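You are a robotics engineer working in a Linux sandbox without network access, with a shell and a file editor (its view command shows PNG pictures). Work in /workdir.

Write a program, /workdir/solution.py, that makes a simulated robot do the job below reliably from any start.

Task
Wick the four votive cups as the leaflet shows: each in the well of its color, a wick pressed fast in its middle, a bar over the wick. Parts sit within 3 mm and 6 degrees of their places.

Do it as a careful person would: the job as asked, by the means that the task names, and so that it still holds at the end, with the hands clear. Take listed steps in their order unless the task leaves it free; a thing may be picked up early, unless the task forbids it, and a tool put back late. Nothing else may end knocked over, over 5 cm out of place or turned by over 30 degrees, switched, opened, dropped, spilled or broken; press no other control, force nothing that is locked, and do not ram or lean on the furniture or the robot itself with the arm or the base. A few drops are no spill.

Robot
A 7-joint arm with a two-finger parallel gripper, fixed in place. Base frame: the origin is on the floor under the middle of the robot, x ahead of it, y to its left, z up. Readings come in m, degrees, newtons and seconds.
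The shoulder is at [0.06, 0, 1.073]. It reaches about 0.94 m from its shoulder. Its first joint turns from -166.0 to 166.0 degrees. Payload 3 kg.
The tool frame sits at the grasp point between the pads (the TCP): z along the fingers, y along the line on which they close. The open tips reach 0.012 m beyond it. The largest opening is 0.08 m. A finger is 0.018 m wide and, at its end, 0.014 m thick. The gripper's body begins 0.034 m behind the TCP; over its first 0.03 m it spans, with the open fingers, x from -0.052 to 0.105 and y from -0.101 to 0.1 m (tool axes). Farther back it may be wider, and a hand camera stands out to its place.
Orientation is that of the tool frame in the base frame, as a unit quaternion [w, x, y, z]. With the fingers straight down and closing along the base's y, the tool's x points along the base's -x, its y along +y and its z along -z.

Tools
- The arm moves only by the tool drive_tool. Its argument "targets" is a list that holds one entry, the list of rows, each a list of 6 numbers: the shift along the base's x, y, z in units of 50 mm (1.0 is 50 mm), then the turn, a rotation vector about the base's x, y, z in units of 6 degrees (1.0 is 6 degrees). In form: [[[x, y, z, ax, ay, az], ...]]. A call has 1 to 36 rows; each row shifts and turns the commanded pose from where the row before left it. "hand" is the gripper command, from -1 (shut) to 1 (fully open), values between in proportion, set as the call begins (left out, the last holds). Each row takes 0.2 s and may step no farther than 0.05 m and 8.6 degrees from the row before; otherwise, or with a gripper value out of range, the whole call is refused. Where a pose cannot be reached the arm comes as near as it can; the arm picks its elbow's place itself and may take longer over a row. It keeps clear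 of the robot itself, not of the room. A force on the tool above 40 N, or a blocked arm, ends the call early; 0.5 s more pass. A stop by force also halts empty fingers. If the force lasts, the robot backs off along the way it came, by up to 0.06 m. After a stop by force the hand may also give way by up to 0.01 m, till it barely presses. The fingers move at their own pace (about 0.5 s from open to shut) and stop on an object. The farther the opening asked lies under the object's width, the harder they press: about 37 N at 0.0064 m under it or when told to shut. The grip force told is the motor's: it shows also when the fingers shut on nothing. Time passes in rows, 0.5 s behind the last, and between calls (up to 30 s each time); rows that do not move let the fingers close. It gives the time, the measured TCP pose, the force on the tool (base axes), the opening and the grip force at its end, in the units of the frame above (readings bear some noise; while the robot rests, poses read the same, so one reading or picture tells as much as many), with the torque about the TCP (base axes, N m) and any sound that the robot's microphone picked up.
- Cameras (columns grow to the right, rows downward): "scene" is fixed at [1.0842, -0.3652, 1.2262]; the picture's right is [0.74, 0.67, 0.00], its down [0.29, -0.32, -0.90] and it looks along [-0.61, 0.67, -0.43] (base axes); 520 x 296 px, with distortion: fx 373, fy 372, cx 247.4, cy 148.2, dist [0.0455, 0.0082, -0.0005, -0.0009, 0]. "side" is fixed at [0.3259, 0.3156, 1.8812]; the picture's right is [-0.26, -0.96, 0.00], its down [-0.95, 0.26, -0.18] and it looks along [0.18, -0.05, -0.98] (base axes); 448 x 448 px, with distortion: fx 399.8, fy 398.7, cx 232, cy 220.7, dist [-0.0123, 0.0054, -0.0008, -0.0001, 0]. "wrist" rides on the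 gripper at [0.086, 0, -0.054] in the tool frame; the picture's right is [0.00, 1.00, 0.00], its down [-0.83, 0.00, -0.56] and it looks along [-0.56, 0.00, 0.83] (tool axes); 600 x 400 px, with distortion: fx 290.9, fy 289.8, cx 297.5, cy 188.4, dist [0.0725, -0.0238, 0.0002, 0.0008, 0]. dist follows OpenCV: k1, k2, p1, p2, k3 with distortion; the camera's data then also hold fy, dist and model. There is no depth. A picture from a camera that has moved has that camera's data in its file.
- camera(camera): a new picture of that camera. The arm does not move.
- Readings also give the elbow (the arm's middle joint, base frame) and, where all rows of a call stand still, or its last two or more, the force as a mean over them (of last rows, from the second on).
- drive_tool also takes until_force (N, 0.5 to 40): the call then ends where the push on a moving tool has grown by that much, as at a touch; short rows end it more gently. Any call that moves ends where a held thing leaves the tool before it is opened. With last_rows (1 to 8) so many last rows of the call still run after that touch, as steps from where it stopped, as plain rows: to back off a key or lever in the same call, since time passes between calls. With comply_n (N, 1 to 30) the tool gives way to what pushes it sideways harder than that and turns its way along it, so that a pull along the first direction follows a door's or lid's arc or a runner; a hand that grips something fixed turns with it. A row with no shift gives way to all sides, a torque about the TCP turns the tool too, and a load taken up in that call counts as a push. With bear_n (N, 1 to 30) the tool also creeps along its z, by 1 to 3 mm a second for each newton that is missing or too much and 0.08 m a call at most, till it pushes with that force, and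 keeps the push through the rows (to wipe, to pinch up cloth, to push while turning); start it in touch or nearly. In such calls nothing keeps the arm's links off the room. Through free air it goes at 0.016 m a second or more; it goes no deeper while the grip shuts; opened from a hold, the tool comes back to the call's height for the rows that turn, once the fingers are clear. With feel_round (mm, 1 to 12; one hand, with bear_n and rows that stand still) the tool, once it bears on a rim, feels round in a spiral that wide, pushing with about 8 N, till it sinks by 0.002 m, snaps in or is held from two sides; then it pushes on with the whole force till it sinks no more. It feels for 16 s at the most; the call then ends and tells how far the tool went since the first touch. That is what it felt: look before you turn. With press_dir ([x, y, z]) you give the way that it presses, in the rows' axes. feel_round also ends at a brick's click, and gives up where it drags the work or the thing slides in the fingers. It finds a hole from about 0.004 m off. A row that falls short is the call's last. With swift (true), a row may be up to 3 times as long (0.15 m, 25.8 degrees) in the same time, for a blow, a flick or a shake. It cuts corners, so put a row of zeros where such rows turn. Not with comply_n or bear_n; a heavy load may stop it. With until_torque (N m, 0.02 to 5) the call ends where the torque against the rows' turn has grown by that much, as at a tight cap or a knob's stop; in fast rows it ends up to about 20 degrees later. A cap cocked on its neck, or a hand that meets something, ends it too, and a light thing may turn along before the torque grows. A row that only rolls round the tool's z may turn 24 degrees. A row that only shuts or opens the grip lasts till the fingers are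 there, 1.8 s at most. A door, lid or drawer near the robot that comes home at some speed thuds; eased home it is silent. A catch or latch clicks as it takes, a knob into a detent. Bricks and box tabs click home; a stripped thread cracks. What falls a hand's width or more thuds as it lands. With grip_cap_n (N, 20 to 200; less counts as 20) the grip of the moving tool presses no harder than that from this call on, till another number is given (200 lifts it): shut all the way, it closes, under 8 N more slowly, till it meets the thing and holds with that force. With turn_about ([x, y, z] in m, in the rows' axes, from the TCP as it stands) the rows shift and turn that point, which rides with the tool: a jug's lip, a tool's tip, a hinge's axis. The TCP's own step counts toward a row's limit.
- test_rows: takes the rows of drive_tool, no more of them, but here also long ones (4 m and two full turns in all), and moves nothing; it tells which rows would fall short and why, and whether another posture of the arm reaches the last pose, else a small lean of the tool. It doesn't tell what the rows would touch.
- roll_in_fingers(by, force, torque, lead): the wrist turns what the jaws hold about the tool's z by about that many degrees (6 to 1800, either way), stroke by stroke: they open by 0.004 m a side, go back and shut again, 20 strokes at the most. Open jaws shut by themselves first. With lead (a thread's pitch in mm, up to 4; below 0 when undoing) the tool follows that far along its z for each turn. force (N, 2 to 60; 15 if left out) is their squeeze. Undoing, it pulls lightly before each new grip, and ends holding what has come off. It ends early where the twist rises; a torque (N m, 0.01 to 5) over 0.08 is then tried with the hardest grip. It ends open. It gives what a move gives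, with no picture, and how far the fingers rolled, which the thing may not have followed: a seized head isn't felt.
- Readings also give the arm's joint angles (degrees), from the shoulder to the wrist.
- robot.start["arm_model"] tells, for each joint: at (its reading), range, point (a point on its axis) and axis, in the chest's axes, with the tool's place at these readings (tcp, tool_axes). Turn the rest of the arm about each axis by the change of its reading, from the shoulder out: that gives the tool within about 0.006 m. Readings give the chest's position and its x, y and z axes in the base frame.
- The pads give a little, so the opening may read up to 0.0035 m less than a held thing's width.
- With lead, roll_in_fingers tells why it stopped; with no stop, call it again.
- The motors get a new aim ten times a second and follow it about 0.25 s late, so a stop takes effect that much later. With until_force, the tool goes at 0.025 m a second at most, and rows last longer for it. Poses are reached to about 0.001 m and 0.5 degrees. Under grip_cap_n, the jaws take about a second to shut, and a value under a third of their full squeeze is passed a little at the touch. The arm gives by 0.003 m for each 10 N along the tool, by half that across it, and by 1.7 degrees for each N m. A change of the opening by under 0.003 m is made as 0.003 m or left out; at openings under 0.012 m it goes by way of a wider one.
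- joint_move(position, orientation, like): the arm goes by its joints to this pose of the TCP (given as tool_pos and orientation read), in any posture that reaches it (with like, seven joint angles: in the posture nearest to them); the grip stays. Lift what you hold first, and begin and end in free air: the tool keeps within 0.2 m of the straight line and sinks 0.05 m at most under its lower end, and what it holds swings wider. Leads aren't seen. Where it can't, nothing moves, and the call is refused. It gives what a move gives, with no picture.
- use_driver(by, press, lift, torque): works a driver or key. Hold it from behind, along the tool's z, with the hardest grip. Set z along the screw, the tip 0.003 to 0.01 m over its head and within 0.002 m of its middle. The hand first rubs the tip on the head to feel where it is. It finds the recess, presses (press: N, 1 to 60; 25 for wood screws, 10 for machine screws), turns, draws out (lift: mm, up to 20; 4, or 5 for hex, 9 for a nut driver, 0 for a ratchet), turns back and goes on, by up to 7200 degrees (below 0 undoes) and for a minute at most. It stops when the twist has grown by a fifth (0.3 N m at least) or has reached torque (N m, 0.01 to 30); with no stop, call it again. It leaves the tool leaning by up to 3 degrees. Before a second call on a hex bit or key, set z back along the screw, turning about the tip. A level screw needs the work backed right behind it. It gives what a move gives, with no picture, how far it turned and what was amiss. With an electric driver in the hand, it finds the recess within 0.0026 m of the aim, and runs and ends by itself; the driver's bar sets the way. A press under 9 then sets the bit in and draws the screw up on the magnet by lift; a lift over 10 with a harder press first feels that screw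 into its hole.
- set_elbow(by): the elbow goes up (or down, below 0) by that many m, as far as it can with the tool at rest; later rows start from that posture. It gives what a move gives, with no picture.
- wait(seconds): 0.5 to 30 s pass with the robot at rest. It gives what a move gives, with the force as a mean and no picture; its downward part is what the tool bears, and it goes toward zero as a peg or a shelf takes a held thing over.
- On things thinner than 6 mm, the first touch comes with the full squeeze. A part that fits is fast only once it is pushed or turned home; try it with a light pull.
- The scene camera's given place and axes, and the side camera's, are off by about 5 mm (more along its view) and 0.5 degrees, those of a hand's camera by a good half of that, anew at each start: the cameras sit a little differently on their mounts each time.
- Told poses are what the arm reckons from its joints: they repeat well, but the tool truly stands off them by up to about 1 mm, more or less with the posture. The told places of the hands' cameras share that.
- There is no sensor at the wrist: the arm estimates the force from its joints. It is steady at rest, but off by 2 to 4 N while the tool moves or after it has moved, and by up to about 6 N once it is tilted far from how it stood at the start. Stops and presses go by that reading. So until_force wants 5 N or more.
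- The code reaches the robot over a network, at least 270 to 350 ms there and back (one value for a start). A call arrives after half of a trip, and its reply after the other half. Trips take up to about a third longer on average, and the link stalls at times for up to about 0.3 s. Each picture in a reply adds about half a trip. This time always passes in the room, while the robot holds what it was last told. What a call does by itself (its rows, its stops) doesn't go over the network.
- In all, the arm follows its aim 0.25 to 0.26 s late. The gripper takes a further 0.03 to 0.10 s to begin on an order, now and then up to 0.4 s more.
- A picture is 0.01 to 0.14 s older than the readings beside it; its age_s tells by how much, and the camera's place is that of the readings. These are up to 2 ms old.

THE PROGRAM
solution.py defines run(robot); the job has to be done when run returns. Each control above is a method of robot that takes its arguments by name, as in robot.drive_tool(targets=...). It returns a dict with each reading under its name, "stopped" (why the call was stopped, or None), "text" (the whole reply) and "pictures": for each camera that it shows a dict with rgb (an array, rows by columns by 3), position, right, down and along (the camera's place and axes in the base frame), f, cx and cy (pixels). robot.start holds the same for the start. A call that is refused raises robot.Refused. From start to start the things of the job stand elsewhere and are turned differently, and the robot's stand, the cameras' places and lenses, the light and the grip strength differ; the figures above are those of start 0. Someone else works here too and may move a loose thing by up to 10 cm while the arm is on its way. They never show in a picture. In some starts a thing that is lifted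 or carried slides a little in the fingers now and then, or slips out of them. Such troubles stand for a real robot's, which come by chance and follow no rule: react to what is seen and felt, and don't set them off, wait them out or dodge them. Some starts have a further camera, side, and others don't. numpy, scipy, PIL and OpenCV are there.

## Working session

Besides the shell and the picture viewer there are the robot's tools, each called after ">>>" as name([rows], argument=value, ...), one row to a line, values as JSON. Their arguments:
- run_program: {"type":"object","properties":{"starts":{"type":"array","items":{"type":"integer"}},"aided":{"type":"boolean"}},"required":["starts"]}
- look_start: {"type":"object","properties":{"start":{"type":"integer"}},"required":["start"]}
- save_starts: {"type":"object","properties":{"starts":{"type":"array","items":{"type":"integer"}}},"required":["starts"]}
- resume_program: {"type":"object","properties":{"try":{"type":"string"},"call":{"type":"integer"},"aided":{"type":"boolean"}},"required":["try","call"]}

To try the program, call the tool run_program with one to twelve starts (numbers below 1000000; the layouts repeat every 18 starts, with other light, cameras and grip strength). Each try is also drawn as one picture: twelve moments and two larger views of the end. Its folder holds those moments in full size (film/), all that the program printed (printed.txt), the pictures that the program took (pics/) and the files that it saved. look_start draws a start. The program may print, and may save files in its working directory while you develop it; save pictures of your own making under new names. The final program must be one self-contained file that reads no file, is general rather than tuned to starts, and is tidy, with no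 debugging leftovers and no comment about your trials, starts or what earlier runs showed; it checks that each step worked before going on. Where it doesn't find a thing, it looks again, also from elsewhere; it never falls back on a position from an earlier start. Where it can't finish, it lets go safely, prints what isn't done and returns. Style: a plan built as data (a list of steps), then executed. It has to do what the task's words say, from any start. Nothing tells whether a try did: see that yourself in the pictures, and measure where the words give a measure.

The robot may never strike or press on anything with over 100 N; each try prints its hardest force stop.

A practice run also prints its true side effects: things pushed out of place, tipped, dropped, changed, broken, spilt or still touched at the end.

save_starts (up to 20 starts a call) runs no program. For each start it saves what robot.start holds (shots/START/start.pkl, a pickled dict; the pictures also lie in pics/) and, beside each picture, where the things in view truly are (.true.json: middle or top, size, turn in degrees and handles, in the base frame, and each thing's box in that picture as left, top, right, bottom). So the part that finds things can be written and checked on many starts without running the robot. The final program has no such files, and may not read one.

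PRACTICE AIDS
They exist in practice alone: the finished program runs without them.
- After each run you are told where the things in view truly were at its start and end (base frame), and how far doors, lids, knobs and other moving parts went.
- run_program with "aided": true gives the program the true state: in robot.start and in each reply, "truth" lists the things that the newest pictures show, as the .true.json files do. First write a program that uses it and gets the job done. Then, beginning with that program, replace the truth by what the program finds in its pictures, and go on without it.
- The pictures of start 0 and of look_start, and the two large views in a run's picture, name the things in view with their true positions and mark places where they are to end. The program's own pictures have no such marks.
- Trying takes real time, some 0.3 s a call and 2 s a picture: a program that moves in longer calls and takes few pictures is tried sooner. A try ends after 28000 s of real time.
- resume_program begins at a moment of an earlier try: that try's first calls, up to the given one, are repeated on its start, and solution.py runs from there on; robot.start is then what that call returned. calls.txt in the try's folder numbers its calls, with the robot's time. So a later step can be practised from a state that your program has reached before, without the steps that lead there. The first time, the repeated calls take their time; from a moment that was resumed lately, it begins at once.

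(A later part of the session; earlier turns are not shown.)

```bash
cd /workdir && cat src/b_job.py | sed -n 520,1030p
```

```text
                return
        raise Setback("the plate is not to be seen")

    # Getting about

    def route(self, goal):
        """Stances that lead to the goal: up, across by a way that clears the leaflet, and down."""
        start, step = self.arm.stance, 0.022 if self.held else 0.045
        ends = raised(start, CRUISE), raised(goal, CRUISE)
        for radius in (None, 0.68, 0.62, 0.54, 0.46):
            inner = [stance_at(around(min(radius, apart(end, SHOULDER)), azimuth(end), end[2]), end[3])
                     for end in ends if radius]
            way = [ends[0], *inner, ends[1]]
            across = np.array([ends[0]] + [stance for a, b in zip(way, way[1:]) for stance in sweep(a, b, step)])
            if self.ready():
                across[:, 2] = self.carrying_heights(across, start[2], goal[2])
            gaps = [clearance(stance, 0.08, self.leaflet.surface()) if self.leaflet else 1 for stance in across]
            if min(gaps) > min(0.035, gaps[0] - 0.002, gaps[-1] - 0.002) and all(map(reachable, across[2:-1])):
                break
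        return sweep(start, across[0], 0.65 * step) + list(across[1:]) + sweep(across[-1], goal, 0.55 * step)

    def carrying_heights(self, way, first, last):
        """Heights along the way at which the held part just clears all things, so that it could not fall far."""
        load = (carry(SURFACES[self.held.kind], self.held_pose()) - self.arm.place) @ self.arm.axes
        obstacles = self.obstacles()
        needed = np.clip([least_height(stance, self.arm.opening, load, obstacles) for stance in way], min(first, last), CRUISE)
        needed[[0, -1]] = np.maximum(needed[[0, -1]], [first, last])
        steps = np.arange(len(way))
        return (needed - 0.015 * np.maximum(np.abs(steps - steps[:, None]) - 1, 0)).max(1)

    def travel(self, goal, opening=None):
        if self.arm.contorted and not self.held:
            self.arm.regroup()
        for _ in range(2):
            arrived = self.arm.follow(self.route(goal), opening)
            self.check_hold()
            if arrived:
                return
            self.arm.regroup()
        self.shunned.append(goal)
        raise Setback("the arm does not get where it should")

    def ready(self):
        """Whether a part is held in such a way that it can be placed."""
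        return bool(self.held and self.held_grip.apt and not self.held_grip.tipping)

    def check_hold(self):
        """Give up a part that has slipped out; over a well, it is taken to have fallen into it."""
        if self.held and self.arm.opening < self.held_grip.width / 4:
            kind = self.held.kind
            self.mishap, self.dismissed = self.arm.place, []
            for colour in COLOURS:
                if self.held and kind not in self.placed[colour] and apart(self.well(colour), self.arm.place) < 0.008:
                    self.let_go(colour)
            self.held = None
            raise Setback(f"the {kind} slipped out of the fingers")

    def held_pose(self):
        """Where the held part is if it has not slid."""
        stance = self.arm.stance
        yaw = stance[3] if self.held.kind == "bar" else 0
        return pose_at(stance, stance[2] - GRIP_HEIGHT[self.held.kind], yaw)

    def hidden(self):
        """The body that blocks the camera's sight, if one is held."""
        return [carry(SURFACES[self.held.kind] * 1.15, self.held_pose())] if self.held else []

    # Fetching a part

    def choose(self, kind, colour):
        self.clear_doubts((kind, colour))
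        if (kind, colour) in self.missing():
            places = [part.pose for part in self.known(kind, colour) if part.misses] + [self.mishap, self.arm.place]
            self.search([(kind, colour)], next(place for place in places if place is not None))
        options = [(part, *best_grip(part, self.obstacles(part), self.shunned)) for part in self.known(kind, colour)]
        options = [option for option in options if option[1]]
        if not options:
            raise Setback(f"there is no {kind} that the hand can get at")
        return min(options, key=lambda option: option[2] + 200 * (option[0].misses + max(0.8 - option[0].score, 0)))[:2]

    def confirm(self, part, view):
        """Measure a loose part closely. Tells whether it is still where it was."""
        in_front = [other.surface() for other in self.fixtures() + self.loose if other is not part
                    and other.kind == "cup" and apart(other.pose, view.place) < apart(part.pose, view.place) - 0.01]
        pose, quality = measure(part.kind, view.without(*in_front), part.pose, FALLEN if part.lean else STANDING[part.kind])
        if quality > GOOD_FIT:
            part.pose[[0, 1, 3]], part.seen_from = pose[[0, 1, 3]], float(np.linalg.norm(pose[:3] - view.place))
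        return quality > GOOD_FIT

    def approach(self, part, grip):
        """Bring the open fingers round the part, looking on the way. Tells whether it is between them."""
        self.travel(backed_off(grip.stance(part), LOOK_DISTANCE), grip.opening)
        view = self.look()
        self.take_stock(view)
        if part not in self.loose:
            return False
        if not self.confirm(part, view):
            part.misses, part.doubtful = part.misses + 1, self.mishap is not None
            if part.misses > 3:
                self.loose.remove(part)
            return False
        part.misses, part.score = 0, max(part.score, 0.8)
        if part.doubtful or way_gap(grip.stance(part), grip.opening, part, self.obstacles(part)) < LEAST_GAP:
            return False
        free = self.arm.follow(sweep(self.arm.stance, backed_off(grip.stance(part), LAST_LOOK_DISTANCE), 0.015))
        if free and self.confirm(part, self.look()):
            self.arm.shift(level(backed_off(grip.stance(part), LAST_LOOK_DISTANCE)[:3] - self.arm.place))
            free = self.arm.ease(grip.stance(part)[:3] - self.arm.place)
            if free and self.confirm(part, self.look()) and apart(grip.stance(part), self.arm.place) < 0.0025:
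                return True
        if not free:
            self.shunned.append(grip.stance(part))
        part.doubtful = not part.standing
        self.back_away(grip.stance(part))
        return False

    def back_away(self, stance):
        fingers = tool_axes(stance)[:, 2]
        self.arm.shift(((stance[:3] - self.arm.place) @ fingers - LOOK_DISTANCE) * fingers, 0.015)

    def pick_up(self, part, grip):
        """Close on the part and lift it. Tells whether it is held."""
        self.arm.grip(0)
        if not grip.width / 4 < self.arm.opening < grip.width + 0.003:
            self.arm.grip(grip.opening)
            self.back_away(grip.stance(part))
            return False
        self.loose.remove(part)
        self.held, self.held_grip = part, grip
        self.arm.shift(0.02 * UP, 0.007, rest=0)
        self.check_hold()
        return True

    def free_spot(self):
        """The stance that sets the held part down where it is easy to take again, and the part as it rests there."""
        part, grip, obstacles = self.held, self.held_grip, self.obstacles()
        table = Delaunay(np.r_[self.table_marks, self.plate.surface()][:, :2])
        spots = np.array([around(radius, angle, 0) for radius in np.arange(0.45, 0.73, 0.03) for angle in range(-30, 131, 3)])
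        spots = [spot for spot in spots[table.find_simplex(spots[:, :2]) >= 0]
                 if np.linalg.norm(obstacles[:, :2] - spot[:2], axis=1).min() > 0.06]
        efforts = [apart(spot, part.pose) + 3 * min(apart(spot, mark) for mark in self.table_marks) for spot in spots]
        choices = sorted(itertools.product(range(len(spots)), range(-150, 181, 30)),
                         key=lambda choice: efforts[choice[0]] + abs(choice[1]) / 300)
        for margin, (number, twist) in itertools.product((0.03, EASY_GAP), choices):
            spot = spots[number]
            stance, laid = grip.release(part, spot, part.pose[3] + azimuth(spot) - azimuth(part.pose) + twist)
            stance[2] += max(LEAST_GAP + 0.001 - headroom(stance), 0)
            unhindered = min(margin, clearance(stance, None, laid.surface()) - 0.001)
            if way_gap(stance, grip.opening, laid, obstacles) >= max(unhindered, LEAST_GAP) \
                    and not any(alike(stance, other) for other in self.shunned) \
                    and best_grip(laid, obstacles, apt_only=True)[1] < (90 if laid.lean else 6):
                return stance, laid
        return grip.stance(part), part

    def set_down(self):
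        """Put the held part on a free place of the table, or else back where it was, and leave it there."""
        stance, laid = self.free_spot()
        self.travel(raised(stance, stance[2] + 0.02))
        self.arm.ease(stance[:3] + 0.001 * UP - self.arm.place)
        self.held = None
        self.arm.grip(self.held_grip.opening)
        self.back_away(stance)
        self.loose.append(laid)

    def fetch(self, kind, colour=None):
        """End up holding such a part, ready to be placed."""
        for _ in range(12):
            if self.ready() and (self.held.kind, self.held.colour) == (kind, colour):
                return
            if self.held:
                self.set_down()
            part, grip = self.choose(kind, colour)
            if self.approach(part, grip):
                self.pick_up(part, grip)
        raise Setback(f"no {kind} could be picked up")

    # Working over a well

    def station(self, colour, z):
        """The hand's stance over a well, with its fingers closing along the plate."""
        well = self.well(colour)
        stances = [stance_at([*well[:2], 0.815], heading_at(well, self.plate.pose[3] + side)) for side in (-90, 90)]
        best = min(stances, key=lambda stance: abs(stance[3] - azimuth(well)) + 1000 * (not reachable(stance))
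                   + 10000 * max(0.025 - clearance(stance, 0.03, self.leaflet.surface()), 0))
        return raised(best, z)

    def bring(self, colour, z):
        """Carry the held part to its well from beside the plate, not over the other cups."""
        across = unit(self.plate.pose[3] + 90)
        side = np.sign((self.arm.place - self.plate.pose[:3]) @ across)
        beside = self.station(colour, z) + np.r_[(0.1 * side - WELL_ASIDE) * across, 0, 0]
        if apart(self.arm.place, self.well(colour)) > 0.12 and reachable(beside) \
                and clearance(beside, 0.03, self.leaflet.surface()) > 0.035:
            self.travel(beside)
        self.hover(colour, z)

    def hover(self, colour, z):
        """Go over a well and make sure of the plate; gives the view from there."""
        for _ in range(3):
            view = self.look_from(self.station(colour, z))
            if not self.track_plate(view.without(*self.hidden())):
                self.find_plate_again()
            elif apart(self.well(colour), self.arm.place) < 0.004:
                return view
        raise Setback("the plate does not stay put")

    def measure_held(self, view):
        """Where the held part truly is; it may have slid or swung in the fingers."""
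        kind, spread, search, leans = HELD[self.held.kind]
        pose, quality = measure(kind, view, [self.held_pose() + [0, 0, 0, 0, 0, lean] for lean in leans], spread, search)
        if quality < GOOD_FIT:
            self.arm.rise(CRUISE)
            self.check_hold()
            kind = self.held.kind
            self.set_down()
            raise Setback(f"the {kind} does not sit right in the fingers")
        return pose

    def without_bar(self, colour, view):
        return view.without(*[part.surface() for part in self.placed[colour].values() if part.kind == "bar"])

    def measure_rim(self, colour, view):
        pose, quality = measure("rim", self.without_bar(colour, view), pose_at(self.well(colour), SEATED_RIM),
                                STANDING["cup"], (0.003, 0.003, 0))
        if quality < GOOD_FIT:
            raise Setback(f"the {colour} cup does not show in its well")
        return pose

    def close_in(self, miss, tolerance):
        """Shift by a level miss unless it is within the tolerance. Tells whether it was."""
        if np.linalg.norm(level(miss)) >= tolerance:
            self.arm.shift(level(miss) * (0.8 if np.linalg.norm(level(miss)) < 0.0015 else 1), 0.004)
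        return np.linalg.norm(level(miss)) < tolerance

    def line_up(self, miss_in, slack=0.0):
        """Get the held part upright and over its aim; miss_in(view, held pose) tells what is left to go."""
        for tolerance in NEAR_ENOUGH + slack:
            view = self.look()
            pose = self.measure_held(view)
            righting = np.degrees(np.cross(axes_of(pose)[:, 2], UP))
            if self.held.kind != "wick" and np.linalg.norm(righting) > 1.3:
                self.arm.drive([(np.zeros(3), righting)])
            elif self.close_in(miss_in(view.without(carry(SURFACES[self.held.kind], pose)), pose), tolerance):
                break
        return pose

    def let_go(self, colour):
        part, self.held = self.held, None
        self.arm.grip(RELEASE[part.kind])
        part.pose = pose_at(self.well(colour), IN_PLACE[part.kind], self.arm.stance[3] * (part.kind == "bar"))
        self.placed[colour][part.kind] = part

    def stand_clear(self):
        self.arm.shift(0.03 * UP, 0.006, rest=0)

    def check_seat(self, kind, colour):
        """Make sure that a cup or a bar sits as it should; if not, it counts as loose again. Gives the view."""
        if self.held:
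            self.set_down()
        part = self.placed[colour][kind]
        wanted = pose_at(self.well(colour), IN_PLACE[kind], wrap(self.plate.pose[3] + 90, part.pose[3], 180))
        for z in (0.885, 0.87):
            view = self.hover(colour, z)
            wanted[:2] = self.well(colour)[:2]
            seen = view if kind == "bar" else self.without_bar(colour, view)
            pose, quality = measure(kind, seen, wanted, SEATED[kind], (0.003, 0.003, 0))
            off = np.abs(pose - wanted)
            if quality > GOOD_FIT and np.all(off < [0.0025, 0.0025, 0.003, 5, 3, 3]):
                return view
        del self.placed[colour][kind]
        twists = range(-40, 41, 4) if kind == "bar" else [0]
        pose, quality = measure(kind, seen, [wanted + [0, 0, 0.004, twist, 0, 0] for twist in twists], FREE, (0.012, 0.012, 0.005))
        self.mishap = self.well(colour)
        if quality > GOOD_FIT:
            self.loose.append(Part(kind, pose, 1.0, part.colour))
        raise Setback(f"the {kind} does not sit in its place")

    # The steps

    def survey(self):
        """Find the plate, the leaflet and the parts, and how the camera truly sits."""
        scene = self.arm.robot.start["pictures"]["scene"]
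        eye, along = np.array(scene["position"]), np.array(scene["along"])
        middle = azimuth(eye + along * (TABLE - eye[2]) / along[2])
        views, angles = [], []

        def look_round(wanted):
            wanted = [angle for angle in np.clip(wanted, -125, 125) if all(abs(angle - done) > 9 for done in angles)]
            while wanted:
                angle = min(wanted[0], wanted[-1], key=lambda end: abs(end - azimuth(self.arm.place)))
                wanted = [other for other in wanted if abs(other - angle) > 9]
                views.append(self.look_from(stance_at(around(0.56, angle, 1.06), angle, -22)))
                angles.append(angle)

        for width in (20, 50, 110):
            look_round(middle + np.arange(-width, width + 1, 20))
            plate, score = max(map(find_plate, views), key=lambda found: found[1])
            if score > 0.45:
                break
        else:
            raise Setback("the plate is not to be seen")
        look_round(azimuth(plate) + np.arange(-45, 46, 18))
        leaflet, score = find_leaflet(views, plate)
        if score < 0.5:
            raise Setback("the leaflet is not to be seen")
        self.plate, self.leaflet = Part("plate", plate), Part("leaflet", leaflet)

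        views += [self.look_from(self.plate_view(twist)) for twist in (175, 90, 0, -90)]
        whole = [view for view in views if view.shows(posed(PLATE_EDGES, plate)[0]).mean() > 0.5]
        self.mount, self.plate.pose, quality = calibrate(whole, plate)
        for view in views:
            view.remount(self.mount)
        self.slots = read_labels(views, self.plate.pose)
        if quality < 0.7 or len(self.slots) < len(COLOURS):
            raise Setback("the plate's wells and labels cannot be made out")
        self.leaflet.pose = fit(lambda pose: [(view, posed(LEAFLET_EDGES, pose), 0) for view in views], leaflet,
                                [0.006, 0.006, 0, 1, 0, 0], (7, 5, 4, 3, 2, 2))[0] - np.r_[0.004 * unit(leaflet[3] + 90), 0, 0, 0]
        for view in views:
            self.take_stock(view)
        self.search(self.missing(), self.arm.place)
        self.table_marks = np.array([part.pose[:3] for part in self.loose if part.score > 0.75])

    def plate_view(self, twist):
        """A stance that shows the plate to a hand turned by so much from straight out."""
        outward = azimuth(self.plate.pose)
        for inward in np.arange(0.04, 0.3, 0.02):
            for tilt in (-34, -20, -10, 0) if twist > 135 else (-20, -10, 0):
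                stance = raised(facing(self.plate.pose[:3] - inward * unit(outward), 0.26, outward + twist, tilt), 0.93)
                if reachable(stance) and clearance(stance, 0.08, self.leaflet.surface()) > 0.04:
                    return stance
        raise Setback("there is no room to look at the plate")

    def seat_cup(self, colour):
        def miss_in(view, cup):
            self.track_plate(view)
            return self.well(colour) - carry([0, 0, -CUP_HEIGHT], cup)

        if "cup" not in self.placed[colour]:
            self.fetch("cup", colour)
            self.bring(colour, 0.865)
            self.arm.shift(self.well(colour) + (0.014 + CUP_HEIGHT + GRIP_HEIGHT["cup"]) * UP - self.arm.place, 0.015)
            self.check_hold()
            cup = self.line_up(miss_in, 0.0002)
            seated = self.arm.place[2] + SEATED_RIM - cup[2]
            self.arm.ease((seated - 0.001 - self.arm.place[2]) * UP)
            if self.arm.place[2] > seated + 0.003:
                self.arm.feel_in(10, 4)
            self.check_hold()
            if self.arm.place[2] > seated + 0.003:
                raise Setback("the cup does not go into its well")
            self.let_go(colour)
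            self.stand_clear()
        self.check_seat("cup", colour)

    def fix_wick(self, colour):
        if "wick" not in self.placed[colour]:
            self.fetch("wick")
            self.bring(colour, 0.89)
            wick = self.line_up(lambda view, wick: self.measure_rim(colour, view)[:3] - wick[:3], 0.0005)
            self.arm.shift((IN_PLACE["wick"] + 0.016 - wick[2]) * UP, 0.01)
            self.arm.ease(-0.013 * UP)
            self.let_go(colour)
            self.stand_clear()
        if not any(self.make_fast(colour) for _ in range(3)):
            raise Setback("the wick does not stand a light pull")
        self.pressed.add(colour)

    def make_fast(self, colour):
        """Hold the standing wick by its very tip and press it down again and again. Tells whether it got fast."""
        if self.held:
            self.set_down()
        self.hover(colour, 0.885)
        offset = self.wick_offset(colour)
        self.arm.shift(self.station(colour, 0.86)[:3] - self.arm.place, 0.02, opening=RELEASE["wick"])
        tip = level(self.measure_rim(colour, self.look())[:3] + offset) + WICK_TIP * UP
        self.arm.shift(tip + PINCH_HEIGHT * UP - self.arm.place, 0.005)
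        self.arm.grip(0, 20)
        at_rest, in_hand = self.without_bar(colour, self.look()), level(tip - self.arm.place)
        fast = self.pull(colour, PULL_HEIGHT, at_rest)
        if not fast:
            self.centre_wick(colour, in_hand)
            fast = any(self.press_and_pull(colour, depth, at_rest) for depth in PRESS_DEPTHS)
        self.arm.grip(RELEASE["wick"])
        self.stand_clear()
        return fast

    def rod_in(self, colour):
        """What shows of the wick in this cup."""
        return ROD_END if "bar" in self.placed[colour] else ROD

    def centre_wick(self, colour, in_hand):
        """Bring the wick, which hangs about so far off the hand's middle, over the middle of its cup."""
        for tolerance in NEAR_ENOUGH:
            view = self.look()
            wick, _ = fit(lambda pose: [(view, posed(self.rod_in(colour), pose), WICK_WIDTH)],
                          pose_at(self.arm.place + in_hand, IN_PLACE["wick"]), [0.001, 0.001, 0, 0, 0, 0], (6, 4, 3, 2, 1.5))
            if self.close_in(self.measure_rim(colour, view)[:3] - wick[:3], tolerance):
                break

    def press_and_pull(self, colour, depth, at_rest):
        """Press the pinched wick so many millimetres deep, then lift it a little. Tells whether the cup came along."""
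        if self.arm.opening < WICK_WIDTH / 4:
            raise Setback("the wick is not between the fingers")
        self.arm.creep(2 - PULL_HEIGHT)
        pushes = []
        while sum(push > 1.3 for push in pushes) < depth and len(pushes) < 4 + depth:
            pushes.append(self.arm.creep(-1))
        return self.pull(colour, depth + PULL_HEIGHT, at_rest)

    def pull(self, colour, millimetres, at_rest):
        """Lift the pinched wick. Tells whether its cup has come along since that view was taken."""
        self.arm.creep(millimetres)
        return has_risen(self.measure_rim(colour, at_rest), at_rest, self.look())

    def wick_offset(self, colour):
        """Where the standing wick's upper end is, from its cup's middle, as seen from either side."""
        station, views, rims = self.station(colour, 0.872), [], []
        for side in (-1, 1):
            self.arm.shift(station[:3] + side * 0.04 * unit(station[3] + 90) - self.arm.place, 0.02)
            views.append(self.look().without(*self.hidden()))
            rims.append(self.measure_rim(colour, views[-1]))

        def model(offset):
            foot = (IN_PLACE["wick"] - SEATED_RIM) * UP
            return [(view, posed(self.rod_in(colour), np.r_[rim[:3] + foot, 0, 0, 0] + offset), WICK_WIDTH)
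                    for view, rim in zip(views, rims)]

        offset, quality = fit(model, np.zeros(6), [0.001, 0.001, 0, 0, 1.5, 1.5], (6, 4, 3, 2, 1.5, 1.5))
        if quality < GOOD_FIT:
            raise Setback(f"no wick stands upright in the {colour} cup")
        return level(carry([0, 0, WICK_HEIGHT - 0.015], offset))

    def lay_bar(self, colour):
        if "bar" not in self.placed[colour]:
            if colour not in self.pressed:
                self.fix_wick(colour)
            self.fetch("bar")
            self.bring(colour, 0.885)
            offset = self.wick_offset(colour)
            self.arm.shift(self.station(colour, 0.872)[:3] - self.arm.place, 0.02, rest=0)
            self.arm.shift(-0.011 * UP, 0.006)
            self.check_hold()
            bar = self.line_up(lambda view, bar: self.measure_rim(colour, view)[:3] + offset - carry([0, 0, -0.005], bar))
            seated = self.arm.place[2] + IN_PLACE["bar"] - bar[2]
            self.arm.ease((seated + 0.001 - self.arm.place[2]) * UP)
            self.check_hold()
            if self.arm.place[2] > seated + 0.003:
                self.pressed.discard(colour)
                raise Setback("the bar does not go down onto the cup")
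            self.let_go(colour)
            self.stand_clear()
        view = self.check_seat("bar", colour)
        if fit(lambda pose: [(view, posed(ROD_END, pose), WICK_WIDTH)], self.placed[colour]["wick"].pose,
               [0.001, 0.001, 0, 0, 0, 0])[1] < GOOD_FIT:
            raise Setback("the wick does not show above the bar")

    def review(self, colour):
        """Make sure that bar, wick and cup still sit as they should."""
        self.lay_bar(colour)
        self.check_seat("cup", colour)

    def withdraw(self):
        if self.held:
            self.set_down()
        self.arm.rise(CRUISE)
        angle = azimuth(self.arm.place)
        self.travel(stance_at(around(0.5, angle, 1.05), angle, -10), 0.08)

    def break_off(self):
        """After a setback: let go of anything that is not being carried, and get clear."""
        if not self.held and self.arm.opening < RELEASE["wick"] / 2:
            self.arm.grip(RELEASE["bar"])
        self.arm.rise(CRUISE)


# ------------------------------------------------------------------------------------------------------------ the plan

@dataclass
class Step:
    name: str
    action: object
    arguments: tuple = ()
    needs: tuple = ()


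PLAN = [
    Step("survey of the table", Job.survey),
    *[Step(f"{c} cup", Job.seat_cup, (c,), ("survey of the table",)) for c in COLOURS],
    *[Step(f"wick in the {c} cup", Job.fix_wick, (c,), (f"{c} cup",)) for c in COLOURS],
    *[Step(f"bar on the {c} cup", Job.lay_bar, (c,), (f"wick in the {c} cup",)) for c in COLOURS],
    *[Step(f"last look at the {c} cup", Job.review, (c,), (f"bar on the {c} cup",)) for c in COLOURS[::-1]],
    Step("withdrawal of the hand", Job.withdraw),
]
ATTEMPTS = 4


def run(robot):
    job, done = Job(robot), set()
    for step in PLAN:
        for _ in range(ATTEMPTS * done.issuperset(step.needs)):
            try:
                step.action(job, *step.arguments)
                done.add(step.name)
                break
            except (Setback, robot.Refused) as setback:
                print(f"{step.name}: {setback}")
                job.break_off()
    undone = [step.name for step in PLAN if step.name not in done]
    print("Not done: " + ", ".join(undone) if undone else "All four cups are wicked.")
```

```bash
cd /workdir && cat src/a_vision.py
```

```text
"""Wick four votive cups: seat each cup in the well of its colour, press a wick fast in it, lay a bar over the wick.

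All things are found in the wrist camera's pictures, by matching their outlines. Lengths are in m, angles in degrees.
A pose is [x, y, z, yaw, lean about x, lean about y] of a cup's rim, a wick's foot, a bar's top, the plate's top or the
leaflet's foot. A shape is a pair of arrays: points on an outline and the outline's direction at each of them.
"""
import contextlib
import copy
import functools
import itertools
from dataclasses import dataclass

import cv2
import numpy as np
from scipy.optimize import least_squares
from scipy.spatial import Delaunay
from scipy.spatial.transform import Rotation

# ---------------------------------------------------------------------------------------------------------- dimensions

COLOURS = ("white", "green", "blue", "red")
TABLE = 0.74
PLATE_LENGTH, PLATE_WIDTH, PLATE_TOP = 0.35, 0.11, TABLE + 0.02
SLOTS = (-0.129, -0.043, 0.043, 0.129)
WELL_ASIDE, WELL_RADIUS, WELL_FLOOR = 0.012, 0.0288, PLATE_TOP - 0.008
LABEL_ASIDE, LABEL_LENGTH, LABEL_WIDTH = -0.0371, 0.0659, 0.0185
CUP_RADIUS, CUP_BORE, CUP_BASE, CUP_HEIGHT, CUP_FLOOR, CUP_FLANK = 0.028, 0.025, 0.026, 0.052, 0.006, 0.0485
WICK_HEIGHT, WICK_WIDTH, TAB_RADIUS = 0.075, 0.0024, 0.01
BAR_LENGTH, BAR_WIDTH, BAR_HEIGHT, BAR_BODY, HOLE_RADIUS = 0.074, 0.016, 0.014, 0.009, 0.002
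PLUG_ROOT, PLUG_END, FUNNEL_RADIUS = 0.046, 0.043, 0.005
LEAFLET_WIDTH, LEAFLET_RISE = 0.42, np.array([0, 0.135, 0.265])
SEATED_RIM = WELL_FLOOR + CUP_HEIGHT
ON_TABLE = {"cup": TABLE + CUP_HEIGHT, "wick": TABLE, "bar": TABLE + BAR_HEIGHT}
IN_PLACE = {"cup": SEATED_RIM, "wick": WELL_FLOOR + CUP_FLOOR, "bar": SEATED_RIM + BAR_BODY}
MIDDLE = {"cup": -CUP_HEIGHT / 2, "wick": WICK_HEIGHT / 2, "bar": -BAR_HEIGHT / 2}
RESTING_LEANS = {"cup": (0, 90), "wick": (0, 97), "bar": (0, 90, 180)}
LEANS = {"cup": (0, 20, 35, 50, 70, 90), "wick": (0, 25, 38, 65, 75, 86, 97, 110), "bar": (0, 90, 180)}

SHOULDER = np.array([0.06, 0, 1.073])
CAMERA_PLACE = np.array([0.0862, 0, -0.0536])
CAMERA_AXES = np.array([[0, 1, 0], [-0.827, 0, -0.5622], [-0.5622, 0, 0.827]]).T
UP = np.array([0, 0, 1.0])


# ------------------------------------------------------------------------------------------------------------ geometry

def unit(angle):
    return np.array([np.cos(np.radians(angle)), np.sin(np.radians(angle)), 0])


def bearing(vector):
    return float(np.degrees(np.arctan2(vector[1], vector[0])))


def apart(a, b):
    """Level distance between two places."""
    return float(np.hypot(a[0] - b[0], a[1] - b[1]))


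def level(vector):
    return np.array([vector[0], vector[1], 0])


def wrap(angle, middle=0.0, period=360):
    return middle + (angle - middle + period / 2) % period - period / 2


def turn(vector):
    return Rotation.from_rotvec(vector, degrees=True).as_matrix()


def pose_at(place, z, yaw=0.0):
    return np.array([place[0], place[1], z, yaw, 0, 0])


def axes_of(pose):
    return Rotation.from_euler("ZYX", [pose[3], pose[5], pose[4]], degrees=True).as_matrix()


def carry(points, pose):
    return np.asarray(points) @ axes_of(pose).T + pose[:3]


def grid(xs, ys, zs):
    return np.stack(np.meshgrid(xs, ys, zs), -1).reshape(-1, 3)


def arc(radius, count, centre=(0, 0, 0), middle=0, half=180):
    angles = np.radians(middle + half * ((2 * np.arange(count) + 1) / count - 1))
    cos, sin = np.cos(angles), np.sin(angles)
    return np.stack([radius * np.c_[cos, sin, 0 * cos] + centre, np.c_[-sin, cos, 0 * cos]])


def line(start, end, count):
    start, span = np.array(start, float), np.subtract(end, start)
    share = (np.arange(count)[:, None] + 0.5) / count
    return np.stack([start + share * span, span / np.linalg.norm(span) + 0 * share])


def join(*shapes):
    return np.concatenate(shapes, 1)


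def polygon(corners, step):
    return join(*[line(a, b, round(np.linalg.norm(b - a) / step)) for a, b in zip(corners, np.roll(corners, -1, 0))])


def rectangle(length, width, step, centre=(0, 0, 0)):
    corners = np.array([(-1, -1, 0), (1, -1, 0), (1, 1, 0), (-1, 1, 0)])
    return polygon(corners * [length / 2, width / 2, 0] + centre, step)


def posed(shape, pose):
    return np.stack([carry(shape[0], pose), shape[1] @ axes_of(pose).T])


def shifted(shape, offsets):
    """The shape once for each offset."""
    return np.stack(np.broadcast_arrays(shape[0] + offsets[..., None, :], shape[1]))


PLATE_EDGES = join(rectangle(PLATE_LENGTH, PLATE_WIDTH, 0.005),
                   *[arc(WELL_RADIUS, 48, (u, WELL_ASIDE, 0)) for u in SLOTS],
                   *[rectangle(LABEL_LENGTH, LABEL_WIDTH, 0.004, (u, LABEL_ASIDE, 0)) for u in SLOTS])
RIM_EDGES = join(arc(CUP_RADIUS - 0.00015, 72), arc(CUP_BORE, 72))
TAB_EDGE = arc(TAB_RADIUS - 0.0002, 32, (0, 0, 0.001))
ROD = line([0, 0, 0.016], [0, 0, WICK_HEIGHT - 0.002], 32)
ROD_END = line([0, 0, WICK_HEIGHT - 0.016], [0, 0, WICK_HEIGHT - 0.002], 12)
BAR_TOP = rectangle(BAR_LENGTH, BAR_WIDTH, 0.002)
BAR_PROFILE = np.array([(BAR_LENGTH / 2, BAR_WIDTH / 2, 0), (BAR_LENGTH / 2, BAR_WIDTH / 2, -BAR_BODY),
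                        (PLUG_ROOT / 2, BAR_WIDTH / 2, -BAR_BODY), (PLUG_END / 2, BAR_WIDTH / 2, -BAR_HEIGHT)])
BAR_FACES = [join(BAR_TOP, arc(HOLE_RADIUS, 16)),
             polygon(np.r_[BAR_PROFILE, BAR_PROFILE[::-1] * [-1, 1, 1]], 0.002),
             join(rectangle(PLUG_END, BAR_WIDTH, 0.002, -BAR_HEIGHT * UP), arc(FUNNEL_RADIUS, 32, -BAR_HEIGHT * UP),
                  shifted(BAR_TOP[:, np.abs(BAR_TOP[0, :, 0]) > PLUG_ROOT / 2 + 0.003], -BAR_BODY * UP))]
LEAFLET_EDGES = join(line([-LEAFLET_WIDTH / 2, 0, 0], [LEAFLET_WIDTH / 2, 0, 0], 42),
                     *[line([x, 0, 0], [x, 0, 0] + LEAFLET_RISE / 2, 15) for x in (-LEAFLET_WIDTH / 2, LEAFLET_WIDTH / 2)])

SURFACES = {
    "cup": np.concatenate([arc(CUP_RADIUS, 24, (0, 0, z))[0] for z in np.linspace(-CUP_HEIGHT, 0, 4)]),
    "wick": np.r_[grid(0, 0, np.linspace(0, WICK_HEIGHT, 11)), TAB_EDGE[0, ::4]],
    "bar": np.r_[grid(np.linspace(-0.5, 0.5, 13) * BAR_LENGTH, [-BAR_WIDTH / 2, BAR_WIDTH / 2], [-BAR_BODY, 0]),
                 grid([-PLUG_END / 2, PLUG_END / 2], [-BAR_WIDTH / 2, BAR_WIDTH / 2], -BAR_HEIGHT)],
    "plate": grid(np.linspace(-0.5, 0.5, 36) * PLATE_LENGTH, np.linspace(-0.5, 0.5, 7) * PLATE_WIDTH, 0),
    "leaflet": np.concatenate([grid(np.linspace(-0.5, 0.5, 29) * LEAFLET_WIDTH, 0, 0) + share * LEAFLET_RISE
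                               for share in np.linspace(0, 1, 21)]),
}


def resting(kind, place, floor, yaw, lean, pitch=0.0):
    """The pose of a part that touches a level floor, with its middle over the place."""
    pose = np.array([0, 0, 0, yaw, lean, pitch], float)
    pose[:3] = level(place - carry(MIDDLE[kind] * UP, pose)) + (floor - carry(SURFACES[kind], pose)[:, 2].min()) * UP
    return pose


# ------------------------------------------------------------------------------------------------------------ pictures

def sample(image, pixels, border=cv2.BORDER_REPLICATE):
    """The image's values at an array of pixel places."""
    rows = np.ascontiguousarray(pixels, np.float32).reshape(-1, pixels.shape[-2], 2)
    values = cv2.remap(image, rows, None, cv2.INTER_LINEAR, borderMode=border)
    return values.reshape(pixels.shape[:-1] + image.shape[2:])


def slopes(image):
    return cv2.Sobel(image, -1, 1, 0, scale=1 / 8), cv2.Sobel(image, -1, 0, 1, scale=1 / 8)


class View:
    """A wrist picture with its camera; mount is the camera's shift and turn from where it is told to sit."""

    def __init__(self, picture, mount, opening):
        left, _, right = np.linalg.svd(np.array([picture[key] for key in ("right", "down", "along")]).T)
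        self.told_axes, self.told_place = left @ right, np.array(picture["position"], float)
        self.tool_axes = self.told_axes @ CAMERA_AXES.T
        self.tool = self.told_place - self.tool_axes @ CAMERA_PLACE
        self.focal = np.array([picture["f"], picture["fy"]])
        self.centre = np.array([picture["cx"], picture["cy"]])
        self.lens = np.array(picture["dist"], float)
        self.remount(mount)

        self.tone = cv2.GaussianBlur(np.asarray(picture["rgb"], np.float32) + 20, (0, 0), 0.7)
        self.log = np.log(self.tone)
        self.grain = 2.5 * float(np.sqrt(np.median(np.square(slopes(self.log)).sum((0, 3)))))
        self.wood = np.median(self.log[::4, ::4] - self.log[::4, ::4, 1:2], (0, 1))
        self.clear = np.ones(self.log.shape[:2], np.float32)
        pad = grid([-0.011, 0.011], [-0.001, 0.016], [-0.008, 0.0115])
        shank = np.r_[grid([-0.011, 0.011], [0.007, 0.016], -0.006), grid([-0.014, 0.016], [0.008, 0.04], -0.05)]
        fingers = [(part + [0, opening / 2, 0]) * [1, side, 1] for part in (pad, shank) for side in (-1, 1)]
        self.clear = self.without(*[self.tool + part @ self.tool_axes.T for part in fingers]).clear

    def remount(self, mount):
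        self.place = self.told_place + self.told_axes @ mount[:3]
        self.axes = self.told_axes @ turn(mount[3:])

    def unmasked(self):
        view = copy.copy(self)
        view.clear = np.ones_like(self.clear)
        return view

    def without(self, *bodies):
        """The same view with whatever these convex bodies cover left out."""
        view = copy.copy(self)
        view.clear = self.clear.copy()
        for body in bodies:
            body = body[(body - self.place) @ self.axes[:, 2] > 0.01]
            if len(body) > 2:
                hull = cv2.convexHull(self.project(body).round().astype(np.int32))
                cv2.fillConvexPoly(view.clear, hull, 0)
                cv2.polylines(view.clear, [hull], True, 0, 5)
        return view

    def project(self, points):
        local = (points - self.place) @ self.axes
        depth = np.maximum(local[..., 2], 1e-3)
        x, y = np.clip(local[..., 0] / depth, -1.5, 1.5), np.clip(local[..., 1] / depth, -1.2, 1.2)
        k1, k2, p1, p2, k3 = self.lens
        r = x * x + y * y
        gain = 1 + r * (k1 + r * (k2 + r * k3))
        bent = [x * gain + 2 * p1 * x * y + p2 * (r + 2 * x * x), y * gain + p1 * (r + 2 * y * y) + 2 * p2 * x * y]
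        return np.stack(bent, -1) * self.focal + self.centre

    def pixel(self, points):
        """The size of a pixel at these points."""
        return np.linalg.norm(points - self.place, axis=-1) / self.focal[0]

    def usable(self, pixels):
        return sample(self.clear, pixels, cv2.BORDER_CONSTANT) > 0.99

    def shows(self, points):
        return self.usable(self.project(np.atleast_2d(points)))

    def colours(self, points):
        return sample(self.log, self.project(np.atleast_2d(points)))

    def across(self, shape):
        """The shape's pixels, and the unit steps across it there."""
        pixels = self.project(shape[0])
        ahead = self.project(shape[0] + 1e-4 * shape[1]) - pixels
        return pixels, ahead[..., ::-1] * [1, -1] / (np.linalg.norm(ahead, axis=-1, keepdims=True) + 1e-12)

    def edge_score(self, shape):
        """How much of the shape lies along edges of the picture, up to 1."""
        pixels, normal = self.across(shape)
        over, along = (np.square(sample(self.log, pixels + step) - sample(self.log, pixels - step)).sum(-1) / 2
                       for step in (0.7 * normal, 0.7 * normal[..., ::-1] * [1, -1]))
        return np.mean((over - along) / (over + along + self.grain ** 2) * self.usable(pixels), -1)

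    def rod_score(self, shape):
        """How much of the shape lies along a thin stripe, up to 1."""
        pixels, normal = self.across(shape)
        step = (WICK_WIDTH / 2 / self.pixel(shape[0]) + 1.5)[..., None] * normal
        middle, left, right = (sample(self.log, pixels + side * step) for side in (0, -1, 1))
        power = np.maximum((left - middle) * (right - middle), 0).sum(-1)
        return np.mean(power / (power + self.grain ** 2) * self.usable(pixels), -1)

    def seek(self, shape, reach, width):
        """For each point the step across the shape to the nearest clear edge (or stripe that wide), and its weight."""
        pixels, normal = self.across(shape)
        steps = np.arange(-reach - 0.5, reach + 0.6, 0.5)
        ways = pixels[:, None] + steps[:, None] * normal[:, None]

        def contrast(aside):
            near, far = (sample(self.tone, ways + ((aside + more) * normal)[:, None]) for more in (-0.6, 0.6))
            return np.linalg.norm(far - near, axis=-1)

        half = np.maximum(width / 2 / self.pixel(shape[0]), 0.9)[:, None]
        strength = np.sqrt(contrast(half) * contrast(-half)) if width else contrast(0)
        peak = (strength[:, 1:-1] >= strength[:, :-2]) & (strength[:, 1:-1] >= strength[:, 2:])
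        best = np.argmax(peak * strength[:, 1:-1] * np.exp(-(steps[1:-1] / reach) ** 2), 1)
        each = np.arange(len(best))
        before, top, after = (strength[each, best + i] for i in range(3))
        found, usable = peak[each, best], self.usable(pixels)
        shift = steps[best + 1] + found * 0.25 * (before - after) / np.minimum(before - 2 * top + after, -1e-9)
        noise = 0.7 * self.grain * sample(self.tone, pixels).mean(-1)
        return pixels, normal, shift, found * usable * top ** 2 / (top ** 2 + noise ** 2), usable


class Overhead:
    """A view redrawn as from straight above, true to scale for things at the height z."""

    def __init__(self, view, z):
        height = view.place[2] - z
        self.pitch = height / view.focal[0]
        spread = np.array(view.clear.shape[::-1]) / 2 / view.focal
        rays = grid([-spread[0], 0, spread[0]], [-spread[1], 0, spread[1]], 1) @ view.axes.T
        corners = view.place + height * np.clip(rays / np.maximum(-rays[:, 2:], 0.1), -1.5, 1.5)
        self.origin = np.array([*corners.min(0)[:2], z])
        xs, ys = (np.arange(self.origin[i], corners[:, i].max(), self.pitch) for i in (0, 1))
        pixels = view.project(np.stack(np.broadcast_arrays(xs, ys[:, None], z), -1))
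        self.log, self.clear, self.grain = sample(view.log, pixels), view.usable(pixels), view.grain

    def place(self, column, row):
        return self.origin + self.pitch * np.array([column, row, 0])

    def index(self, place):
        return tuple(np.round((place - self.origin)[1::-1] / self.pitch).astype(int))

    def blur(self, image, size):
        return cv2.GaussianBlur(image, (0, 0), size / self.pitch)

    def match(self, shape):
        """The edge score of a level shape, for every place."""
        gx, gy = slopes(self.log)
        weight = self.clear / ((gx * gx + gy * gy).sum(-1) + self.grain ** 2)
        columns, rows = np.round(shape[0, :, :2] / self.pitch).astype(int).T
        half = max(np.abs(columns).max(), np.abs(rows).max())
        double = 2 * np.arctan2(shape[1, :, 0], -shape[1, :, 1])
        score = 0
        for field, part in ((gx * gx - gy * gy, np.cos(double)), (2 * gx * gy, np.sin(double))):
            kernel = np.zeros((2 * half + 1, 2 * half + 1), np.float32)
            np.add.at(kernel, (rows + half, columns + half), part / len(part))
< truncated lines 314-347 >
...= np.eye(len(guess))
    for reach in reaches:
        found = [view.seek(shape, reach, width) for view, shape, width in model(guess + change * spread)]
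        pixels, normal, shift, weight, usable = (np.concatenate(parts) for parts in zip(*found))
        rates = np.zeros((len(pixels), len(guess)))
        for i in np.nonzero(spread)[0]:
            moved = [view.project(shape[0]) for view, shape, _ in model(guess + (change + identity[i] / 1e3) * spread)]
            rates[:, i] = ((np.concatenate(moved) - pixels) * normal).sum(-1) * 1e3
        step = np.zeros(len(guess))
        for _ in range(6):
            trust = weight / (1 + ((shift - rates @ step) / (0.3 * reach)) ** 2) ** 2
            step = np.linalg.solve(rates.T @ (rates * trust[:, None]) + identity, rates.T @ (trust * shift) - change)
        change += step
    fitting = np.sum(weight * (np.abs(shift - rates @ step) < 0.8))
    return guess + change * spread, float(fitting / max(usable.sum(), 0.3 * len(usable)))


# ------------------------------------------------------------------------------------------------------ finding things

@dataclass(eq=False)
class Part:
    kind: str
    pose: np.ndarray
    score: float = 1.0
    colour: str = None
    seen_from: float = np.inf
    misses: int = 0
    doubtful: bool = False

    def surface(self):
        return carry(SURFACES[self.kind], self.pose)

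    @property
    def middle(self):
        return carry(MIDDLE.get(self.kind, 0) * UP, self.pose)

    @property
    def floor(self):
        return float(self.surface()[:, 2].min())

    @property
    def lean(self):
        return min(LEANS[self.kind], key=lambda lean: abs(lean - self.pose[4]))

    @property
    def pitched(self):
        return self.kind == "bar" and abs(self.pose[5]) > 7

    @property
    def standing(self):
        return not self.lean and not self.pitched and self.floor < TABLE + 0.005


def colour_name(log):
    red, green, blue = log
    if red - green > 0.45 and green - blue < 0.45:
        return "red"
    if green - red > 0.05 and green - blue > 0.2:
        return "green"
    if blue - red > 0.12:
        return "blue"
    if abs(red - green) < 0.25 and green - blue < 0.38:
        return "white"
    return None


def find_cups(view):
    overhead = Overhead(view, ON_TABLE["cup"])
    found = overhead.peaks(overhead.match(join(arc(CUP_RADIUS, 150), arc(CUP_BORE - 0.0003, 150))), 0.72, 0.02, 12)
    cups = [Part("cup", pose_at(place, place[2]), score,
                 colour_name(np.median(view.colours(arc(CUP_BORE - 0.003, 40, place)[0]), 0))) for place, score in found]
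    return [cup for cup in cups if cup.colour]


def find_wicks(view):
    """Wicks show as grey discs on the yellower wood, each with a rod rising from its middle."""
    overhead = Overhead(view, TABLE + 0.001)
    blueness = overhead.log[..., 2] - overhead.log[..., 0]
    nudges = 0.8 * overhead.pitch * grid(range(-2, 3), range(-2, 3), 0)
    wicks = []
    for place, _ in overhead.peaks(overhead.blur(blueness, 0.005) - overhead.blur(blueness, 0.014), 0.015, 0.012, 120):
        inner, outer = (view.colours(arc(radius, 24, place)[0]) for radius in (0.006, 0.015))
        steps = (inner - outer) @ [-1, 0, 1]
        step = np.median(steps)
        tab, ground = (np.median(ring - ring[:, 1:2], 0) for ring in (inner, outer))
        glare = np.median(outer[:, 1]) > np.log(255)
        on_wood = step > 0.09 and np.abs(ground - view.wood).max() < 0.12
        if not (glare or on_wood) or step > 0.4 or np.abs(tab - [0.04, 0, -0.06]).max() > 0.12:
            continue
        spots = level(place) + TABLE * UP + nudges
        disc, rod = view.edge_score(shifted(TAB_EDGE, spots)), view.rod_score(shifted(ROD, spots))
        best = np.argmax(disc + rod)
        even = np.mean(np.abs(steps - step) < 0.35 * step)
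        score = max(0.4 * disc[best] + 0.4 * even + 0.2 * rod[best], glare * (0.4 * disc[best] + 0.6 * rod[best]))
        if score > 0.6:
            wicks.append(Part("wick", pose_at(spots[best], TABLE), float(score)))
    return wicks


def find_bars(view):
    """Bars show as oblongs round a dark dot."""
    overhead = Overhead(view, ON_TABLE["bar"])
    red = overhead.log[..., 0]
    dots = (overhead.blur(red, 0.004) - overhead.blur(red, 0.001)) * (overhead.blur(red - overhead.log[..., 2], 0.005) > 0.08)
    yaws = np.arange(0, 180, 2.0)
    outlines = np.stack([posed(BAR_TOP[:, ::2], pose_at([0, 0], 0, yaw)) for yaw in yaws], 1)
    bars = []
    for place, _ in overhead.peaks(dots, 0.04, 0.006, 400):
        if np.percentile(view.colours(arc(0.0055, 12, place)[0])[:, 0], 20) - view.colours(place)[0, 0] > 0.06:
            scores = view.edge_score(shifted(outlines, place))
            if scores.max() > 0.68:
                bars.append(Part("bar", pose_at(place, place[2], yaws[scores.argmax()]), float(scores.max())))
    return bars


def find_plate(view):
    """The plate's likeliest pose, from pairs of coloured labels, and its score."""
    overhead = Overhead(view, PLATE_TOP)
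    red, green, blue = np.moveaxis(overhead.log, -1, 0)
    labels = []
    for vivid in (red - green > 0.35, np.minimum(green - red, green - blue) > 0.02, blue - red > 0.03):
        mask = cv2.morphologyEx((vivid & overhead.clear).astype(np.uint8), cv2.MORPH_CLOSE, np.ones((5, 5), np.uint8))
        for outline in cv2.findContours(mask, cv2.RETR_EXTERNAL, cv2.CHAIN_APPROX_SIMPLE)[0]:
            middle, size, _ = cv2.minAreaRect(outline)
            if np.all(np.abs(np.sort(size) * overhead.pitch - [LABEL_WIDTH, LABEL_LENGTH]) < [0.008, 0.012]):
                labels.append(overhead.place(*middle))
    poses = []
    for first in labels:
        for second in labels:
            gaps, yaw = apart(first, second) / (SLOTS[1] - SLOTS[0]), bearing(second - first)
            if round(gaps) in (1, 2, 3) and abs(gaps - round(gaps)) < 0.08:
                poses += [pose_at(first - u * unit(yaw) - LABEL_ASIDE * unit(yaw + 90), PLATE_TOP, yaw)
                          for u in SLOTS[:-round(gaps)]]
    scored = [(pose, float(view.edge_score(posed(PLATE_EDGES, pose)))) for pose in poses]
    return max(scored, key=lambda found: found[1], default=(None, 0.0))


def read_labels(views, plate):
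    """Which colour belongs to which slot of the plate."""
    slots = {}
    for u in SLOTS:
        patch = carry(grid(u + np.linspace(-0.03, 0.03, 21), LABEL_ASIDE + np.array([-0.007, 0.007]), 0), plate)
        names = [colour_name(np.median(view.colours(patch), 0)) for view in views if view.shows(patch).all()]
        slots[max(COLOURS, key=lambda name: names.count(name) * (1 if name == "white" else 3))] = u
    return slots


def find_leaflet(views, plate):
    """The leaflet's pose, from the long line behind the plate where the wood gives way to paper, and its score."""
    along, back = np.arange(-0.55, 0.55, 0.01), np.arange(0.04, 0.5, 0.004)
    blueness = [view.log[..., 2] - view.log[..., 0] for view in views]
    best = (None, 0.0)
    for yaw in bearing(plate - np.r_[SHOULDER, 0, 0, 0]) - 90 + np.arange(-45, 46, 1.5):
        behind = unit(yaw + 90)
        points = level(plate) + TABLE * UP + along[:, None] * unit(yaw) + back[:, None, None] * behind
        paler = seen = 0
        for view, blue in zip(views, blueness):
            near, far = view.project(points - 0.006 * behind), view.project(points + 0.006 * behind)
            usable = view.usable(near) & view.usable(far)
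            paler = paler + usable * np.clip((sample(blue, far) - sample(blue, near)) / 0.08, -1, 1)
            seen = seen + usable
        local = np.abs((points - plate[:3]) @ axes_of(plate))
        off_plate = (local[..., 0] > PLATE_LENGTH / 2 + 0.015) | (local[..., 1] > PLATE_WIDTH / 2 + 0.015)
        scores = (off_plate * paler / np.maximum(seen, 1)).astype(np.float32)
        scores = cv2.GaussianBlur(cv2.blur(scores, (41, 1), borderType=cv2.BORDER_CONSTANT), (3, 3), 0)
        if scores.max() > best[1]:
            best = pose_at(points.reshape(-1, 3)[scores.argmax()], TABLE, yaw), float(scores.max())
    return best


# ---------------------------------------------------------------------------------------------------- measuring things

def outline(kind, view, pose):
    """What a thing at this pose shows to the view, as terms for fit."""
    if kind == "wick":
        return [(view, posed(TAB_EDGE, pose), 0), (view, posed(ROD, pose), WICK_WIDTH)]
    if kind == "bar":
        return [(view, posed(BAR_FACES[round(pose[4] / 90)], pose), 0)]
    if kind in ("rim", "plate"):
        return [(view, posed(RIM_EDGES if kind == "rim" else PLATE_EDGES, pose), 0)]
    eye = (view.place - pose[:3]) @ axes_of(pose)
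    front, half = bearing(eye), np.degrees(np.arccos(min(CUP_RADIUS / np.hypot(eye[0], eye[1]), 0.99)))
    foot = arc(CUP_RADIUS, 32, -CUP_FLANK * UP, front, 0.8 * half)
    if kind == "held cup":
        sides = [arc(CUP_RADIUS - 0.0003, 12, middle=front + side * 82, half=22) for side in (-1, 1)]
        return [(view.unmasked(), posed(join(foot, arc(CUP_BORE, 48, middle=front, half=105), *sides), pose), 0)]
    flanks = [CUP_RADIUS * unit(front + side * half) for side in (-1, 1)]
    if pose[4] < 45:
        return [(view, posed(join(foot, RIM_EDGES, *[line(x - 0.046 * UP, x - 0.012 * UP, 12) for x in flanks]), pose), 0)]
    base = -CUP_HEIGHT * UP
    near_end = RIM_EDGES[:, ::3] if eye[2] > MIDDLE["cup"] else arc(CUP_BASE, 48, base)
    return [(view, posed(join(near_end, arc(CUP_RADIUS, 24, middle=front, half=half), arc(CUP_BASE, 24, base, front, half),
                              *[line(x - 0.046 * UP, x, 24) for x in flanks]), pose), 0)]


def measure(kind, views, guesses, spread, search=(0.004, 0.004, 0), reaches=CLOSE_REACHES):
    """A thing's exact pose near one of the guesses, and how well it fits; search spans the tool's level x, y and up."""
    def model(pose):
        return [term for view in views for term in outline(kind, view, pose)]

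    views, found = np.atleast_1d(views), []
    heading = bearing(views[0].tool_axes[:, 1]) - 90
    for guess in np.atleast_2d(guesses):
        step = 1.5 * views[0].pixel(guess[:3])
        offsets = grid(*[step * np.arange(-(span // step), span // step + 1) for span in search]) @ turn([0, 0, heading]).T
        scores = -np.linalg.norm(offsets, axis=1) * 5
        for view, shape, width in model(guess):
            scores += (view.rod_score if width else view.edge_score)(shifted(shape[:, ::2], offsets))
        found.append((scores.max(), guess + np.r_[offsets[scores.argmax()], 0, 0, 0]))
    likeliest = sorted(found, key=lambda pair: -pair[0])[:3]
    return max((fit(model, guess, spread, reaches) for _, guess in likeliest), key=lambda pair: pair[1])


def calibrate(views, plate):
    """The camera's mount and the plate's pose that make all views of the plate agree, and how well they do."""
    def model(values):
        for view in views:
            view.remount(values[:6])
        return [(view, posed(PLATE_EDGES, values[6:]), 0) for view in views]

    def misses(change):
        pixels = [view.project(shape[0]) for view, shape, _ in model(guess + change * spread)]
        return np.r_[np.concatenate([(now - mark)[view.usable(mark)][::8].ravel()
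                                     for view, now, mark in zip(views, pixels, marks)]), change]

    guess = np.r_[np.zeros(6), plate]
    spread = np.array([0.004] * 3 + [0.4] * 3 + [0.005, 0.005, 0, 1, 0, 0])
    alone = [measure("plate", view, plate, [0.005, 0.005, 0.005, 1, 0.5, 0.5], (0.022, 0.022, 0), (6, 4, 3, 2, 2))[0]
             for view, _, _ in model(guess)]
    marks = [view.project(carry(PLATE_EDGES[0], pose)) for view, pose in zip(views, alone)]
    rough = guess + least_squares(misses, np.zeros(12), loss="cauchy").x * spread
    values, quality = fit(model, rough, spread, (4, 3, 2, 1.5, 1.5, 1.5))
    return values[:6], values[6:], quality


def has_risen(rim, before, after):
    """Whether the cup with this rim is higher in the later view, by what its pixels match best."""
    radii = np.linspace(CUP_BORE - 0.001, CUP_RADIUS + 0.001, 6)
    points = np.concatenate([arc(radius, 90, rim[:3])[0] for radius in radii])
    points = points[before.shows(points) & after.shows(points)]
    shifts = grid(*[np.linspace(-0.002, 0.002, 9)] * 2, np.linspace(-0.001, 0.005, 13))
    misfit = np.abs(after.colours(points + shifts[:, None]) - before.colours(points)).mean((1, 2))
    return bool(misfit[shifts[:, 2] < 0.0007].min() > 1.15 * misfit[shifts[:, 2] > 0.0013].min())


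# ----------------------------------------------------------------------------------------------- things that have fallen

STRIPS = {"cup": (0.045, 2 * CUP_RADIUS), "wick": (WICK_HEIGHT - 0.005, WICK_WIDTH), "bar": (BAR_LENGTH, BAR_HEIGHT)}
STRIP_TWISTS = {"cup": range(0, 360, 15), "wick": (-2, 2, 178, 182), "bar": (-2, 2, 178, 182)}
TINTS = {"wick": (0, 0, 1), "bar": (2, 0, -1), "white": (-1, 0, 1.3), "green": (-1, 1, 0), "blue": (-1, 0, 1),
         "red": (1, -1, 0)}
FALLEN = [0.003, 0.003, 0.0005, 4, 0.3, 0]


def find_strips(view, kind, colour):
    """Where such parts may be lying, any way up: they show as strips of their own tint."""
    overhead = Overhead(view, TABLE + {"cup": CUP_RADIUS, "wick": 0.005, "bar": 0.012}[kind])
    scores, yaws = overhead.strips(TINTS[colour or kind], *STRIPS[kind])
    parts = []
    for place, clearness in overhead.peaks(scores, 0.25, 0.02, 20):
        shade = np.median(view.colours(arc(STRIPS[kind][1] / 4, 24, place)[0]), 0)
        if colour_name(shade) in ([colour] if colour else ["white", None]):
            yaw = yaws[overhead.index(place)] + 90 * (kind == "wick")
            parts.append(Part(kind, resting(kind, place, TABLE, yaw, RESTING_LEANS[kind][1]), clearness, colour))
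    return parts


def recognise(kind, views, sightings, floors):
    """How a part rests near one of these sightings, flat on one of the floors or propped up, and how well that fits."""
    pitches, found = (0, -17, 17) if kind == "bar" else (0,), []
    for lean in LEANS[kind]:
        twists = STRIP_TWISTS[kind] if lean or kind == "bar" else (0,)
        guesses = [resting(kind, seen.middle, floor, seen.pose[3] + twist, lean, pitch)
                   for seen, floor, twist, pitch in itertools.product(sightings, floors, twists, pitches)]
        pose, quality = measure(kind, views, guesses, [0.003, 0.003, 0.005, 4, 4, 5 * (kind == "bar")], (0.009, 0.009, 0))
        found.append(Part(kind, pose, quality + (0.12 if lean == 180 else 0)))  # an underside has faint edges
    best = max(found, key=lambda part: part.score)
    for lean, floor in itertools.product(RESTING_LEANS[kind], floors):
        flat = resting(kind, best.middle, floor, best.pose[3], lean)
        if np.abs(carry(SURFACES[kind], flat) - best.surface()).max() < 0.004:
            return measure(kind, views, flat, FALLEN if lean else np.multiply(FALLEN, [1, 1, 1, 1, 0, 0]))[0], best.score
    return best.pose, best.score
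```

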